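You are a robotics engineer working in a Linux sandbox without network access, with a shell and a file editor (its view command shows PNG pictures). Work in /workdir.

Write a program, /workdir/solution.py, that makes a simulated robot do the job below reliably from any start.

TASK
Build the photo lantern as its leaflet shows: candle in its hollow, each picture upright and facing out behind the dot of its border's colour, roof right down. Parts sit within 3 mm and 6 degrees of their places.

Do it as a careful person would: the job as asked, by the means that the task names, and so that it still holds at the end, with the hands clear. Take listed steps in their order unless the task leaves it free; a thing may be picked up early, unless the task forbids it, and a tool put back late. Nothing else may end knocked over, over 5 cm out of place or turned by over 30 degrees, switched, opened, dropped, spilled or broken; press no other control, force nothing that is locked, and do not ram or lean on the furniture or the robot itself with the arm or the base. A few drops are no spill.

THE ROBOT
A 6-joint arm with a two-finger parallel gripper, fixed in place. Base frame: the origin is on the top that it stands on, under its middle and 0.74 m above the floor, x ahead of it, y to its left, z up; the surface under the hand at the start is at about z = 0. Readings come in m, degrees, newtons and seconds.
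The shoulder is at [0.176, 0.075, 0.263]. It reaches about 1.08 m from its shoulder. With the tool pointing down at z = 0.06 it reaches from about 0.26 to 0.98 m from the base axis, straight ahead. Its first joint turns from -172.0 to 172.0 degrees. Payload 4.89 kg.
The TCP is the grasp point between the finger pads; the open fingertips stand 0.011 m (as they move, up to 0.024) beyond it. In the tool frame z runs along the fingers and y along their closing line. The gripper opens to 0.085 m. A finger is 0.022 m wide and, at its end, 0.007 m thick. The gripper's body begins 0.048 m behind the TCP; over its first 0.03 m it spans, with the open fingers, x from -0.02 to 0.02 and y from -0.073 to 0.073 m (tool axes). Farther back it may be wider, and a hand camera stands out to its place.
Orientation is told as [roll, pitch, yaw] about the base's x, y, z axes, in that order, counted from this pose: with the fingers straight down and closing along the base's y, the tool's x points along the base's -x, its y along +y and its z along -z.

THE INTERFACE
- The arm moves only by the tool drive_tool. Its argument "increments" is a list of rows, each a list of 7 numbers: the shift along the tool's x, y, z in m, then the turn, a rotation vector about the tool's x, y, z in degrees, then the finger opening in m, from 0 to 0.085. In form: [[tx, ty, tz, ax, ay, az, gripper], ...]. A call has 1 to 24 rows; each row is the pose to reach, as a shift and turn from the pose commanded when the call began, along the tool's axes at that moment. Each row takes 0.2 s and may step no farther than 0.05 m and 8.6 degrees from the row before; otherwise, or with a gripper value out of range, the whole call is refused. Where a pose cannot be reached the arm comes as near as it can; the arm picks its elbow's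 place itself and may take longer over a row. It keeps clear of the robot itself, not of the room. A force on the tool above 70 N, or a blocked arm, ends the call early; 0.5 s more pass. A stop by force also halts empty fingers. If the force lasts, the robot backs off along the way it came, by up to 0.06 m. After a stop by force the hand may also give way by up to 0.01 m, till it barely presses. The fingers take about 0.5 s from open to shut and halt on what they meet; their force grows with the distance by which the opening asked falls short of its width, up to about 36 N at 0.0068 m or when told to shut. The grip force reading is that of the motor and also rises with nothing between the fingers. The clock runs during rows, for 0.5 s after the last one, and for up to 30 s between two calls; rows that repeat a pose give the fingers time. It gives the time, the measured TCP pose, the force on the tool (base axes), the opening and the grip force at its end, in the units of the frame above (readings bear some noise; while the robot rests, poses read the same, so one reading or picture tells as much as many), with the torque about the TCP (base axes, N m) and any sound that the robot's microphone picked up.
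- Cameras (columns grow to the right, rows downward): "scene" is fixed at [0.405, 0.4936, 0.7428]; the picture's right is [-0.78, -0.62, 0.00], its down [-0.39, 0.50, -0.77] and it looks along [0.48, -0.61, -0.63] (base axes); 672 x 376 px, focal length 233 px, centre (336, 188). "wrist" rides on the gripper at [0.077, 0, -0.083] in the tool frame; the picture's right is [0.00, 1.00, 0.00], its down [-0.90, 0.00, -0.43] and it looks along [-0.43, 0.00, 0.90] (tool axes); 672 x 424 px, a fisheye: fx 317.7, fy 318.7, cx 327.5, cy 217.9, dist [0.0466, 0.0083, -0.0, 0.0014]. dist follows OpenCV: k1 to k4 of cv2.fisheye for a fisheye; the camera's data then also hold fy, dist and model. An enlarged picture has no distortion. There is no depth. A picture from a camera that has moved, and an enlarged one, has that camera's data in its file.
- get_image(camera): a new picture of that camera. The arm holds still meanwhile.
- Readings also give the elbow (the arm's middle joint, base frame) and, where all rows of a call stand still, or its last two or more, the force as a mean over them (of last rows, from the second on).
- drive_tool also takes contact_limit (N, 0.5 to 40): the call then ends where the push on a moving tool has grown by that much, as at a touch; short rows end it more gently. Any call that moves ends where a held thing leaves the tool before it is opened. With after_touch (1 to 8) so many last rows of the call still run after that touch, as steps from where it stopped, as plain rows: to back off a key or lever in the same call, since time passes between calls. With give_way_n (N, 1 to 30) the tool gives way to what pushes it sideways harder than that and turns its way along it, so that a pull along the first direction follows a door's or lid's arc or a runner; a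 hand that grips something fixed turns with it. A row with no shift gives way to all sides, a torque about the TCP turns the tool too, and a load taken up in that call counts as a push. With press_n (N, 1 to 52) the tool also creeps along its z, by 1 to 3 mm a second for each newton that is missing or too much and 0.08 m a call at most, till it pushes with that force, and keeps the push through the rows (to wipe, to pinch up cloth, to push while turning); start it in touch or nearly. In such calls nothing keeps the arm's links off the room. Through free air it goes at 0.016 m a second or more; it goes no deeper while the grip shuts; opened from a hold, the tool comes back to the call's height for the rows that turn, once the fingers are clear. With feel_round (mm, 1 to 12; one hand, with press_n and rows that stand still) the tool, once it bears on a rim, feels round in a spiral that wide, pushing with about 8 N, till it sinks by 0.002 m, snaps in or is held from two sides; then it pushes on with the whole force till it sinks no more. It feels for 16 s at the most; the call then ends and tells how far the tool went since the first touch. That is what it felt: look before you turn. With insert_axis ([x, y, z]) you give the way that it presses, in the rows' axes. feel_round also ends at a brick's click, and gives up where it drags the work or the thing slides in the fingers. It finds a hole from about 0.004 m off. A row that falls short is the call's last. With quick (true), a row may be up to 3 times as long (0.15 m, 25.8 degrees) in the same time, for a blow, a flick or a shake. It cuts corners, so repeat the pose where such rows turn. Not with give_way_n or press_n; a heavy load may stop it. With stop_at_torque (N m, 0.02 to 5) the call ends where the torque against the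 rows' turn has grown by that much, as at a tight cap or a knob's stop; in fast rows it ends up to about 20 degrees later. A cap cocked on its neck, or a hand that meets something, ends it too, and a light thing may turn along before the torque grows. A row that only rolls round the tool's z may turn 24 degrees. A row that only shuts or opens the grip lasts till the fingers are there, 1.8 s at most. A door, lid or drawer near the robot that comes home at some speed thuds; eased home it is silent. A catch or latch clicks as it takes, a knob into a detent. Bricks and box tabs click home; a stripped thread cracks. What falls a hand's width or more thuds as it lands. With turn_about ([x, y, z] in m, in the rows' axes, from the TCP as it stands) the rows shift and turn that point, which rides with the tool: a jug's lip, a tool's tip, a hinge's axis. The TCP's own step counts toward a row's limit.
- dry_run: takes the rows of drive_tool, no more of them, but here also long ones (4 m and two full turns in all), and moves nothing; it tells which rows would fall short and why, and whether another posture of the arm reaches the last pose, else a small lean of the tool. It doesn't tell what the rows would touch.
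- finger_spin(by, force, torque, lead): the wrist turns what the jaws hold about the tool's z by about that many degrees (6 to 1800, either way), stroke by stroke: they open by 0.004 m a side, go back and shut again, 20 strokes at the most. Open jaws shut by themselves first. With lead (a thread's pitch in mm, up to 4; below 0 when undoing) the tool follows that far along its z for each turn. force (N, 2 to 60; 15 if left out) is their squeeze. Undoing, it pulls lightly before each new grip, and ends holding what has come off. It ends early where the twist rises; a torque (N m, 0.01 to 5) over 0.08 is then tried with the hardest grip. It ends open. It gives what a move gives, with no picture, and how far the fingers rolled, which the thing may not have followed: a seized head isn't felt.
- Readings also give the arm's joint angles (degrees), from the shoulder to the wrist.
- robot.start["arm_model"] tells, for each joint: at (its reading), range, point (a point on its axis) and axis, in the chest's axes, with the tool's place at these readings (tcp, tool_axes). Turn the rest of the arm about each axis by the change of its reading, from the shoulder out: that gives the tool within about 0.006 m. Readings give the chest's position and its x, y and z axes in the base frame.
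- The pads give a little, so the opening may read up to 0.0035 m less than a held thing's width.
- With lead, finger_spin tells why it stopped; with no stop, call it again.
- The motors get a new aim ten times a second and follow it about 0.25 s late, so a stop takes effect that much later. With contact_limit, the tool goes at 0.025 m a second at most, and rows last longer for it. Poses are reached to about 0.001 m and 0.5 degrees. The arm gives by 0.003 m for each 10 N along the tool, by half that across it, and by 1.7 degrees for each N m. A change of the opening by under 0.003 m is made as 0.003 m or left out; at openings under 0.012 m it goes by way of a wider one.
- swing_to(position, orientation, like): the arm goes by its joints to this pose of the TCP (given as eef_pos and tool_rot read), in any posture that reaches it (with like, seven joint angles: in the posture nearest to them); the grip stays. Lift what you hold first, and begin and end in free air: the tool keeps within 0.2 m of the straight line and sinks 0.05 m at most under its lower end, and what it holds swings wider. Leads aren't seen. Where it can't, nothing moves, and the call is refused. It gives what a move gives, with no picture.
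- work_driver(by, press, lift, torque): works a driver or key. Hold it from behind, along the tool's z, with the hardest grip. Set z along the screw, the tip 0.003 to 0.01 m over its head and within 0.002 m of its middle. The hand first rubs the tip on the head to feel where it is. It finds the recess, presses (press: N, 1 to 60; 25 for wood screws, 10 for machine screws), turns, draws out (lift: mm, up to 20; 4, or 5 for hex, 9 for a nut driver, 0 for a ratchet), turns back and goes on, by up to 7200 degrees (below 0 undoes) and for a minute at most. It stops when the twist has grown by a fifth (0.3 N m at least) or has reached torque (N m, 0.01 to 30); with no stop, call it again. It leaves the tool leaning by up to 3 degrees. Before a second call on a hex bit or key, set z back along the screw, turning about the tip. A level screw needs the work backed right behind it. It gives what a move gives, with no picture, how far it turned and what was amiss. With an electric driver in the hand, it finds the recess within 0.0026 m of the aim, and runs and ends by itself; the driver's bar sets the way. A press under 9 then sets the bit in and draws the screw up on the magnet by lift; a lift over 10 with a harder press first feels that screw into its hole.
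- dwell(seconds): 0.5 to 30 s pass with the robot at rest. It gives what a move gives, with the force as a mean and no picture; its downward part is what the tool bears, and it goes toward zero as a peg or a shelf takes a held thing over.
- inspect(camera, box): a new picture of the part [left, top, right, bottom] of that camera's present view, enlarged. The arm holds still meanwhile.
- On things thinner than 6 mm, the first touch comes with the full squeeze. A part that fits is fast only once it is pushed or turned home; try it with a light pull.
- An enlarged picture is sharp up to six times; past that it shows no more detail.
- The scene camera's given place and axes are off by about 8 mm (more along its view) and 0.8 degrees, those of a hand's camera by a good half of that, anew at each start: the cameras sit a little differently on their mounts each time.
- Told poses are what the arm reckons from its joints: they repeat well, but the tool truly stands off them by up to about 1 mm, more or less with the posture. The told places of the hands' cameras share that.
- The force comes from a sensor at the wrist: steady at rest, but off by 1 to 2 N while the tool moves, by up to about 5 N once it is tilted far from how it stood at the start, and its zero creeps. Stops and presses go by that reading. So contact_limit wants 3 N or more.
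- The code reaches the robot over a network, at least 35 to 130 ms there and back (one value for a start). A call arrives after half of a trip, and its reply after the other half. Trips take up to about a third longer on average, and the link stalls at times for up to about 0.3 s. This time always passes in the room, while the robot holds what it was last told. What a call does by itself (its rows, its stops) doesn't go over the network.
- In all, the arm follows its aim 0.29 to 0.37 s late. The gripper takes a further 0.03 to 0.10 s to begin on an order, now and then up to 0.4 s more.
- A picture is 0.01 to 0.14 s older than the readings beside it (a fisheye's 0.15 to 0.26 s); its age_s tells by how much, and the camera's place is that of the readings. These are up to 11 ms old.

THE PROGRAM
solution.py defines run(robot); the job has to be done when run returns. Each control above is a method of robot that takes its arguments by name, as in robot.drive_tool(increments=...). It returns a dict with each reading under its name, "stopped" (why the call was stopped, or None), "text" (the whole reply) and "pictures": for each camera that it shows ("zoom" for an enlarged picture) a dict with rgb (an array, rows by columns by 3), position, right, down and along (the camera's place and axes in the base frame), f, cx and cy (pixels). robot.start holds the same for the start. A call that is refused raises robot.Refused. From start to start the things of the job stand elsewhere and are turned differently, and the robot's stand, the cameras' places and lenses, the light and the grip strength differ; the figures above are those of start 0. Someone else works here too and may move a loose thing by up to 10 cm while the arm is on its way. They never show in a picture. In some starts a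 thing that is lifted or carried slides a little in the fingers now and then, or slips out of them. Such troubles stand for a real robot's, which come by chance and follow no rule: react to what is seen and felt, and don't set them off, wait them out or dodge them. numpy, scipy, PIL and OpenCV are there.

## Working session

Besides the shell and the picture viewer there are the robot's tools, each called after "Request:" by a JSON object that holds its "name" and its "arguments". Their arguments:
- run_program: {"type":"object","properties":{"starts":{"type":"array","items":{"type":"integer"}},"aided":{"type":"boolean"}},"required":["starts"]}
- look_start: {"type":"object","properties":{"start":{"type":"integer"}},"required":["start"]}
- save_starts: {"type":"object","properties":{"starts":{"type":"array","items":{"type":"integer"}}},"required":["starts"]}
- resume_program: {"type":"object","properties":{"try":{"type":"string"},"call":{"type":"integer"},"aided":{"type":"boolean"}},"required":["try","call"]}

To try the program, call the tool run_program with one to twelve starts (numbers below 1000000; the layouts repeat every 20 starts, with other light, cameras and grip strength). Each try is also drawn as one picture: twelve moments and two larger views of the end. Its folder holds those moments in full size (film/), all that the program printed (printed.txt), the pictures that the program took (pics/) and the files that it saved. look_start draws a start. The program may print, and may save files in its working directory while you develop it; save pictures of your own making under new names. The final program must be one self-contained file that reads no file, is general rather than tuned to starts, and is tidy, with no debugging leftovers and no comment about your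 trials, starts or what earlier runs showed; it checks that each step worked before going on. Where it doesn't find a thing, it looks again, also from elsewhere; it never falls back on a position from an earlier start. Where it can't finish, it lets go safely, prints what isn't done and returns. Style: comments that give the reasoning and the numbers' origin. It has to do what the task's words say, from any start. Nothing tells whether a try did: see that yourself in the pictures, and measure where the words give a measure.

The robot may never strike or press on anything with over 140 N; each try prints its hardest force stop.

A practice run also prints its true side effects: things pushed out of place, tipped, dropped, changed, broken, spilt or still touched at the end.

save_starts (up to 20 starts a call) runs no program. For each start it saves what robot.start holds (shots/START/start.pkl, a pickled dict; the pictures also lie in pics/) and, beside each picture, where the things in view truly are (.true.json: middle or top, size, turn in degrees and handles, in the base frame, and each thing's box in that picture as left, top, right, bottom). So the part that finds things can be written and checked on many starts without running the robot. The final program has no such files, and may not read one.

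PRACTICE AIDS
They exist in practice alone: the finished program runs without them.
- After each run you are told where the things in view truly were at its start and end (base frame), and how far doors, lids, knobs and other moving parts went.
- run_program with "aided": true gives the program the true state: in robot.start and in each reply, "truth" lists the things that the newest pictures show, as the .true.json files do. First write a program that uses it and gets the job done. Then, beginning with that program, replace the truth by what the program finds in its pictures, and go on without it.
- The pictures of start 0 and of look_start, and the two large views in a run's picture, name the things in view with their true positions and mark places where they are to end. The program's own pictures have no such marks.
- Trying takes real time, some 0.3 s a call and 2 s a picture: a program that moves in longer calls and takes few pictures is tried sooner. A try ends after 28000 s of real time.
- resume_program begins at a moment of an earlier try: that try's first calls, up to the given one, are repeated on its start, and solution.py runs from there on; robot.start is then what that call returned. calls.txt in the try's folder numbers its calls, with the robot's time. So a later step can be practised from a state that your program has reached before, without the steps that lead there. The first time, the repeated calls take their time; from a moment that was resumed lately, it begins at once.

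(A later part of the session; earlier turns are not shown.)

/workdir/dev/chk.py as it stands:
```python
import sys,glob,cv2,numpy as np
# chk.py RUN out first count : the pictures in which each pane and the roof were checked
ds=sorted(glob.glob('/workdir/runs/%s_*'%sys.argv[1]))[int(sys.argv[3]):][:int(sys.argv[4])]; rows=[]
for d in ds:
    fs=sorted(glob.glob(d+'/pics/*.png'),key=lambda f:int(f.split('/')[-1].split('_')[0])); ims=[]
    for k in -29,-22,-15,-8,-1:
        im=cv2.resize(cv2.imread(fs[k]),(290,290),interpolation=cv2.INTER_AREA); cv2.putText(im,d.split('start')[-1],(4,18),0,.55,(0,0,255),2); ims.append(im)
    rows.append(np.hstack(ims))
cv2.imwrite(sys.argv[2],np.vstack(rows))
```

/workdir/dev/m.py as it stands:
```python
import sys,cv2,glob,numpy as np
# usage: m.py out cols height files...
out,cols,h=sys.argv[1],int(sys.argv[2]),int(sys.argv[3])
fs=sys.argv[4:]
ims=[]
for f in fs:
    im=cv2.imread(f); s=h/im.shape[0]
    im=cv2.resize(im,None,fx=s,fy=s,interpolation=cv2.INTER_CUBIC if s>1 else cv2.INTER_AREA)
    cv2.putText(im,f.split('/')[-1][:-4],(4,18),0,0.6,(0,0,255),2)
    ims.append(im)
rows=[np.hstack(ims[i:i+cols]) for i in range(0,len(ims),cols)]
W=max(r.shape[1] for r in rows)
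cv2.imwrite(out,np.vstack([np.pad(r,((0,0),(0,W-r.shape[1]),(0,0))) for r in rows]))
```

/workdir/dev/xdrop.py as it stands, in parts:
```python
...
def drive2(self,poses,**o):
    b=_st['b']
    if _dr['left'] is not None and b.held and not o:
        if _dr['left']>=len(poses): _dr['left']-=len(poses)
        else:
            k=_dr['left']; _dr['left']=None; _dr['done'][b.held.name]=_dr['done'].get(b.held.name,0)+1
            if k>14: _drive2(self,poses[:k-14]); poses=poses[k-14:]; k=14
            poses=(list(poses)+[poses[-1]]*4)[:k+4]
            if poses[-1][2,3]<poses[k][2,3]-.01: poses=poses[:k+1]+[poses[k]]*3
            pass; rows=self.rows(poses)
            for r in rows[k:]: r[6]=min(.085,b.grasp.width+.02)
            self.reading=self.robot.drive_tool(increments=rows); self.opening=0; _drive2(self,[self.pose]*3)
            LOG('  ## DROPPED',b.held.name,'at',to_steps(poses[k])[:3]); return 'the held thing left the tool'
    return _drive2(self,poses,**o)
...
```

```bash
cd /workdir; F=$(ls runs/058_start1011/pics/*.png | sort -V | tail -18 | head -10); python3 dev/m.py view/a.png 5 300 $F; ls -la view/a.png; grep -n "" runs/058_start1011/calls.txt | sed -n '418,456p' | awk '{printf "%s %s | ",$2,$4}' | sed 's/drive_tool/d/g'
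```

```text
-rw-r--r-- 1 agent agent 1246852 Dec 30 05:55 view/a.png
416.2 d | 417.5 d | 418.6 d | 418.6 inspect | 418.8 inspect | 420.2 d | 421.5 d | 423.4 d | 424.6 d | 425.7 d | 425.8 inspect | 425.9 inspect | 427.4 d | 428.6 d | 430.6 d | 431.9 d | 433.0 d | 433.0 inspect | 433.2 inspect | 434.7 d | 436.0 d | 437.0 d | 438.1 d | 439.2 d | 442.0 d | 446.3 d | 448.2 d | 449.6 d | 451.3 d | 451.4 dry_run | 452.8 d | 454.5 d | 454.6 inspect | 455.5 dry_run | 455.6 dry_run | 455.6 dry_run | 455.7 dry_run | 455.7 dry_run | 460.4 d | 
```

View /workdir/view/a.png

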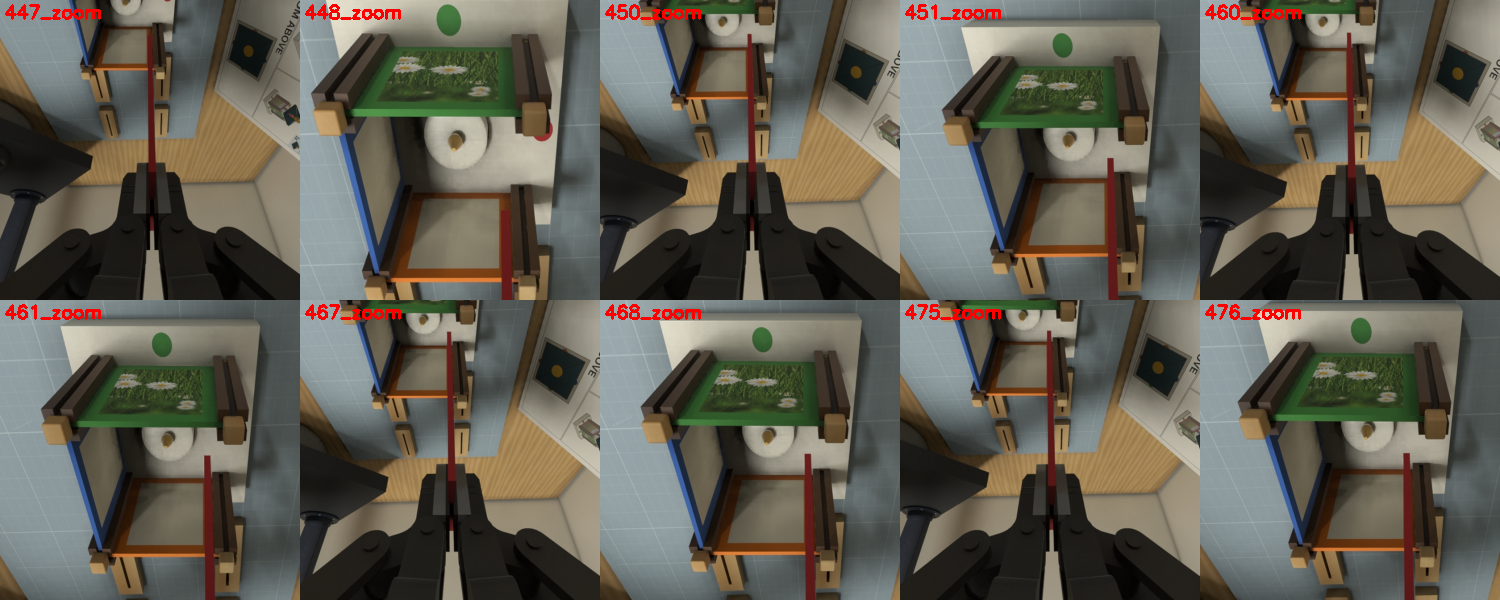

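Request:
{"name": "run_program", "arguments": {"starts": [1031,1040]}}

```text
start 1031: the program ran to its end; ended at 469 s after 481 calls; force stops 0; side effects: none; picture: runs/061_start1031/film.png
truly, at the start (base frame, m): plaster lantern base middle [0.454, -0.07, 0.022], turned 43.0 degrees; battery candle middle [0.497, 0.115, 0.027], turned -87.0 degrees; grooved post middle [0.728, 0.19, 0.073], turned -135.0 degrees; grooved post middle [0.69, 0.152, 0.073], turned -135.0 degrees; grooved post middle [0.651, 0.114, 0.073], turned -135.0 degrees; grooved post middle [0.613, 0.076, 0.073], turned -135.0 degrees; lake pane middle [0.299, -0.288, 0.058], turned -135.0 degrees; sunset pane middle [0.384, -0.204, 0.058], turned -135.0 degrees; daisy pane middle [0.304, -0.122, 0.058], turned -135.0 degrees; poppy pane middle [0.218, -0.206, 0.058], turned -135.0 degrees; lantern roof middle [0.612, 0.202, 0.043], turned -45.0 degrees; photo lantern project board middle [0.458, -0.014, 0.013], turned -135.0 degrees
truly, at the end (base frame, m): plaster lantern base middle [0.454, -0.07, 0.022], turned 43.0 degrees; grooved post middle [0.397, -0.068, 0.085], turned 133.0 degrees; grooved post middle [0.452, -0.127, 0.085], turned 133.0 degrees; grooved post middle [0.455, -0.013, 0.085], turned 133.0 degrees; sunset pane middle [0.424, -0.097, 0.084], turned -47.0 degrees; lantern roof middle [0.454, -0.07, 0.169], turned -137.0 degrees; photo lantern project board middle [0.458, -0.014, 0.013], turned -135.0 degrees; photo lantern leaflet middle [0.645, -0.23, 0.133], turned -135.0 degrees
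The lantern is built.

start 1040: the program ran to its end; ended at 570 s after 597 calls; force stops 0; side effects: none; picture: runs/061_start1040/film.png
truly, at the start (base frame, m): plaster lantern base middle [0.48, 0.009, 0.022], turned 47.0 degrees; battery candle middle [0.56, 0.161, 0.027], turned -50.0 degrees; grooved post middle [0.749, 0.213, 0.073], turned -135.0 degrees; grooved post middle [0.711, 0.175, 0.073], turned -135.0 degrees; grooved post middle [0.672, 0.136, 0.073], turned -135.0 degrees; grooved post middle [0.634, 0.098, 0.073], turned -135.0 degrees; lake pane middle [0.323, -0.268, 0.058], turned -135.0 degrees; sunset pane middle [0.408, -0.183, 0.058], turned -135.0 degrees; daisy pane middle [0.326, -0.101, 0.058], turned -135.0 degrees; poppy pane middle [0.241, -0.186, 0.058], turned -135.0 degrees; lantern roof middle [0.603, 0.244, 0.043], turned -135.0 degrees; photo lantern leaflet middle [0.701, -0.186, 0.133], turned -136.0 degrees; photo lantern project board middle [0.479, 0.007, 0.013], turned -135.0 degrees
truly, at the end (base frame, m): plaster lantern base middle [0.48, 0.009, 0.022], turned 47.0 degrees; grooved post middle [0.478, 0.066, 0.085], turned 137.0 degrees; grooved post middle [0.423, 0.007, 0.085], turned 137.0 degrees; grooved post middle [0.537, 0.012, 0.085], turned -133.0 degrees; lake pane middle [0.451, 0.037, 0.084], turned -132.0 degrees; daisy pane middle [0.507, 0.04, 0.084], turned 137.0 degrees; lantern roof middle [0.479, 0.01, 0.169], turned 137.0 degrees; photo lantern project board middle [0.479, 0.007, 0.013], turned -135.0 degrees; photo lantern leaflet middle [0.701, -0.186, 0.133], turned -136.0 degrees
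the post 3 isn't in the fingers
the arm didn't get there (stopped in row 5: the held thing left the tool; the commanded pose is now the measured one)
the red pane isn't in the fingers
The lantern is built.
```

```bash
cd /workdir; md5sum solution.py bak/solution_058.py; python3 dev/chk.py 061 view/a.png 0 2; for d in runs/061_*; do echo "$(basename $d) pics $(ls $d/pics | grep -c png)"; done
```

```text
8d8a8e4d33c9fa6dcba61cb9c5d0f3cd  solution.py
8d8a8e4d33c9fa6dcba61cb9c5d0f3cd  bak/solution_058.py
061_start1031 pics 87
061_start1040 pics 114
```

View /workdir/view/a.png

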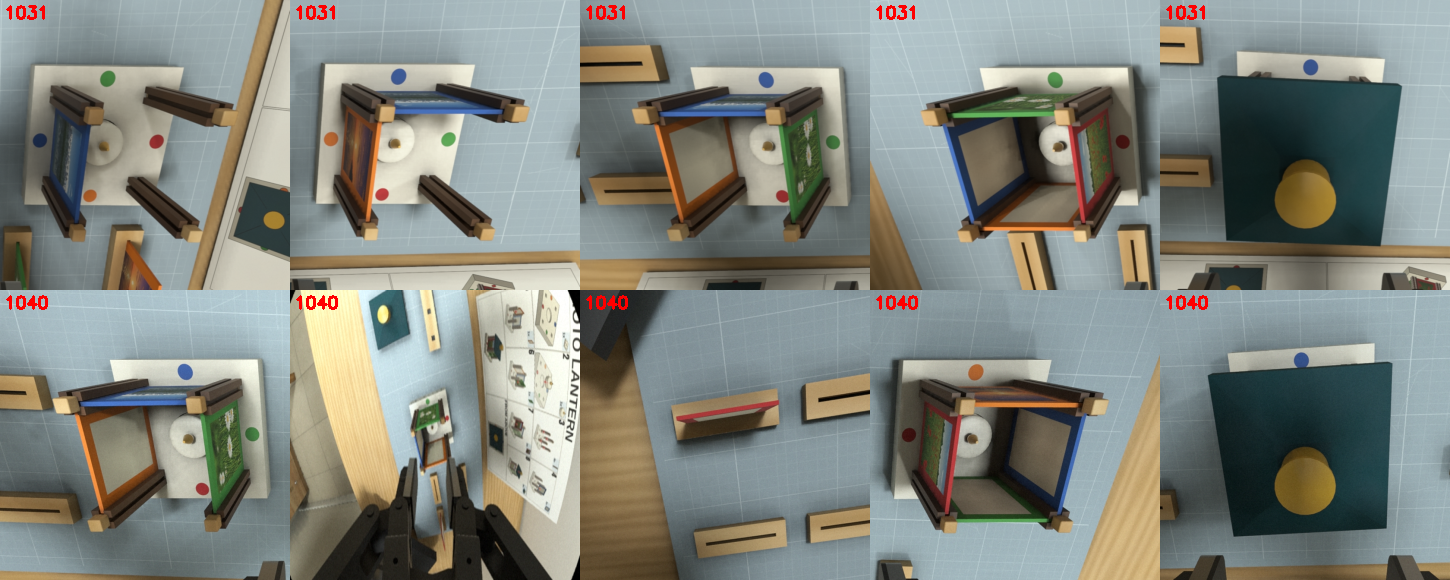

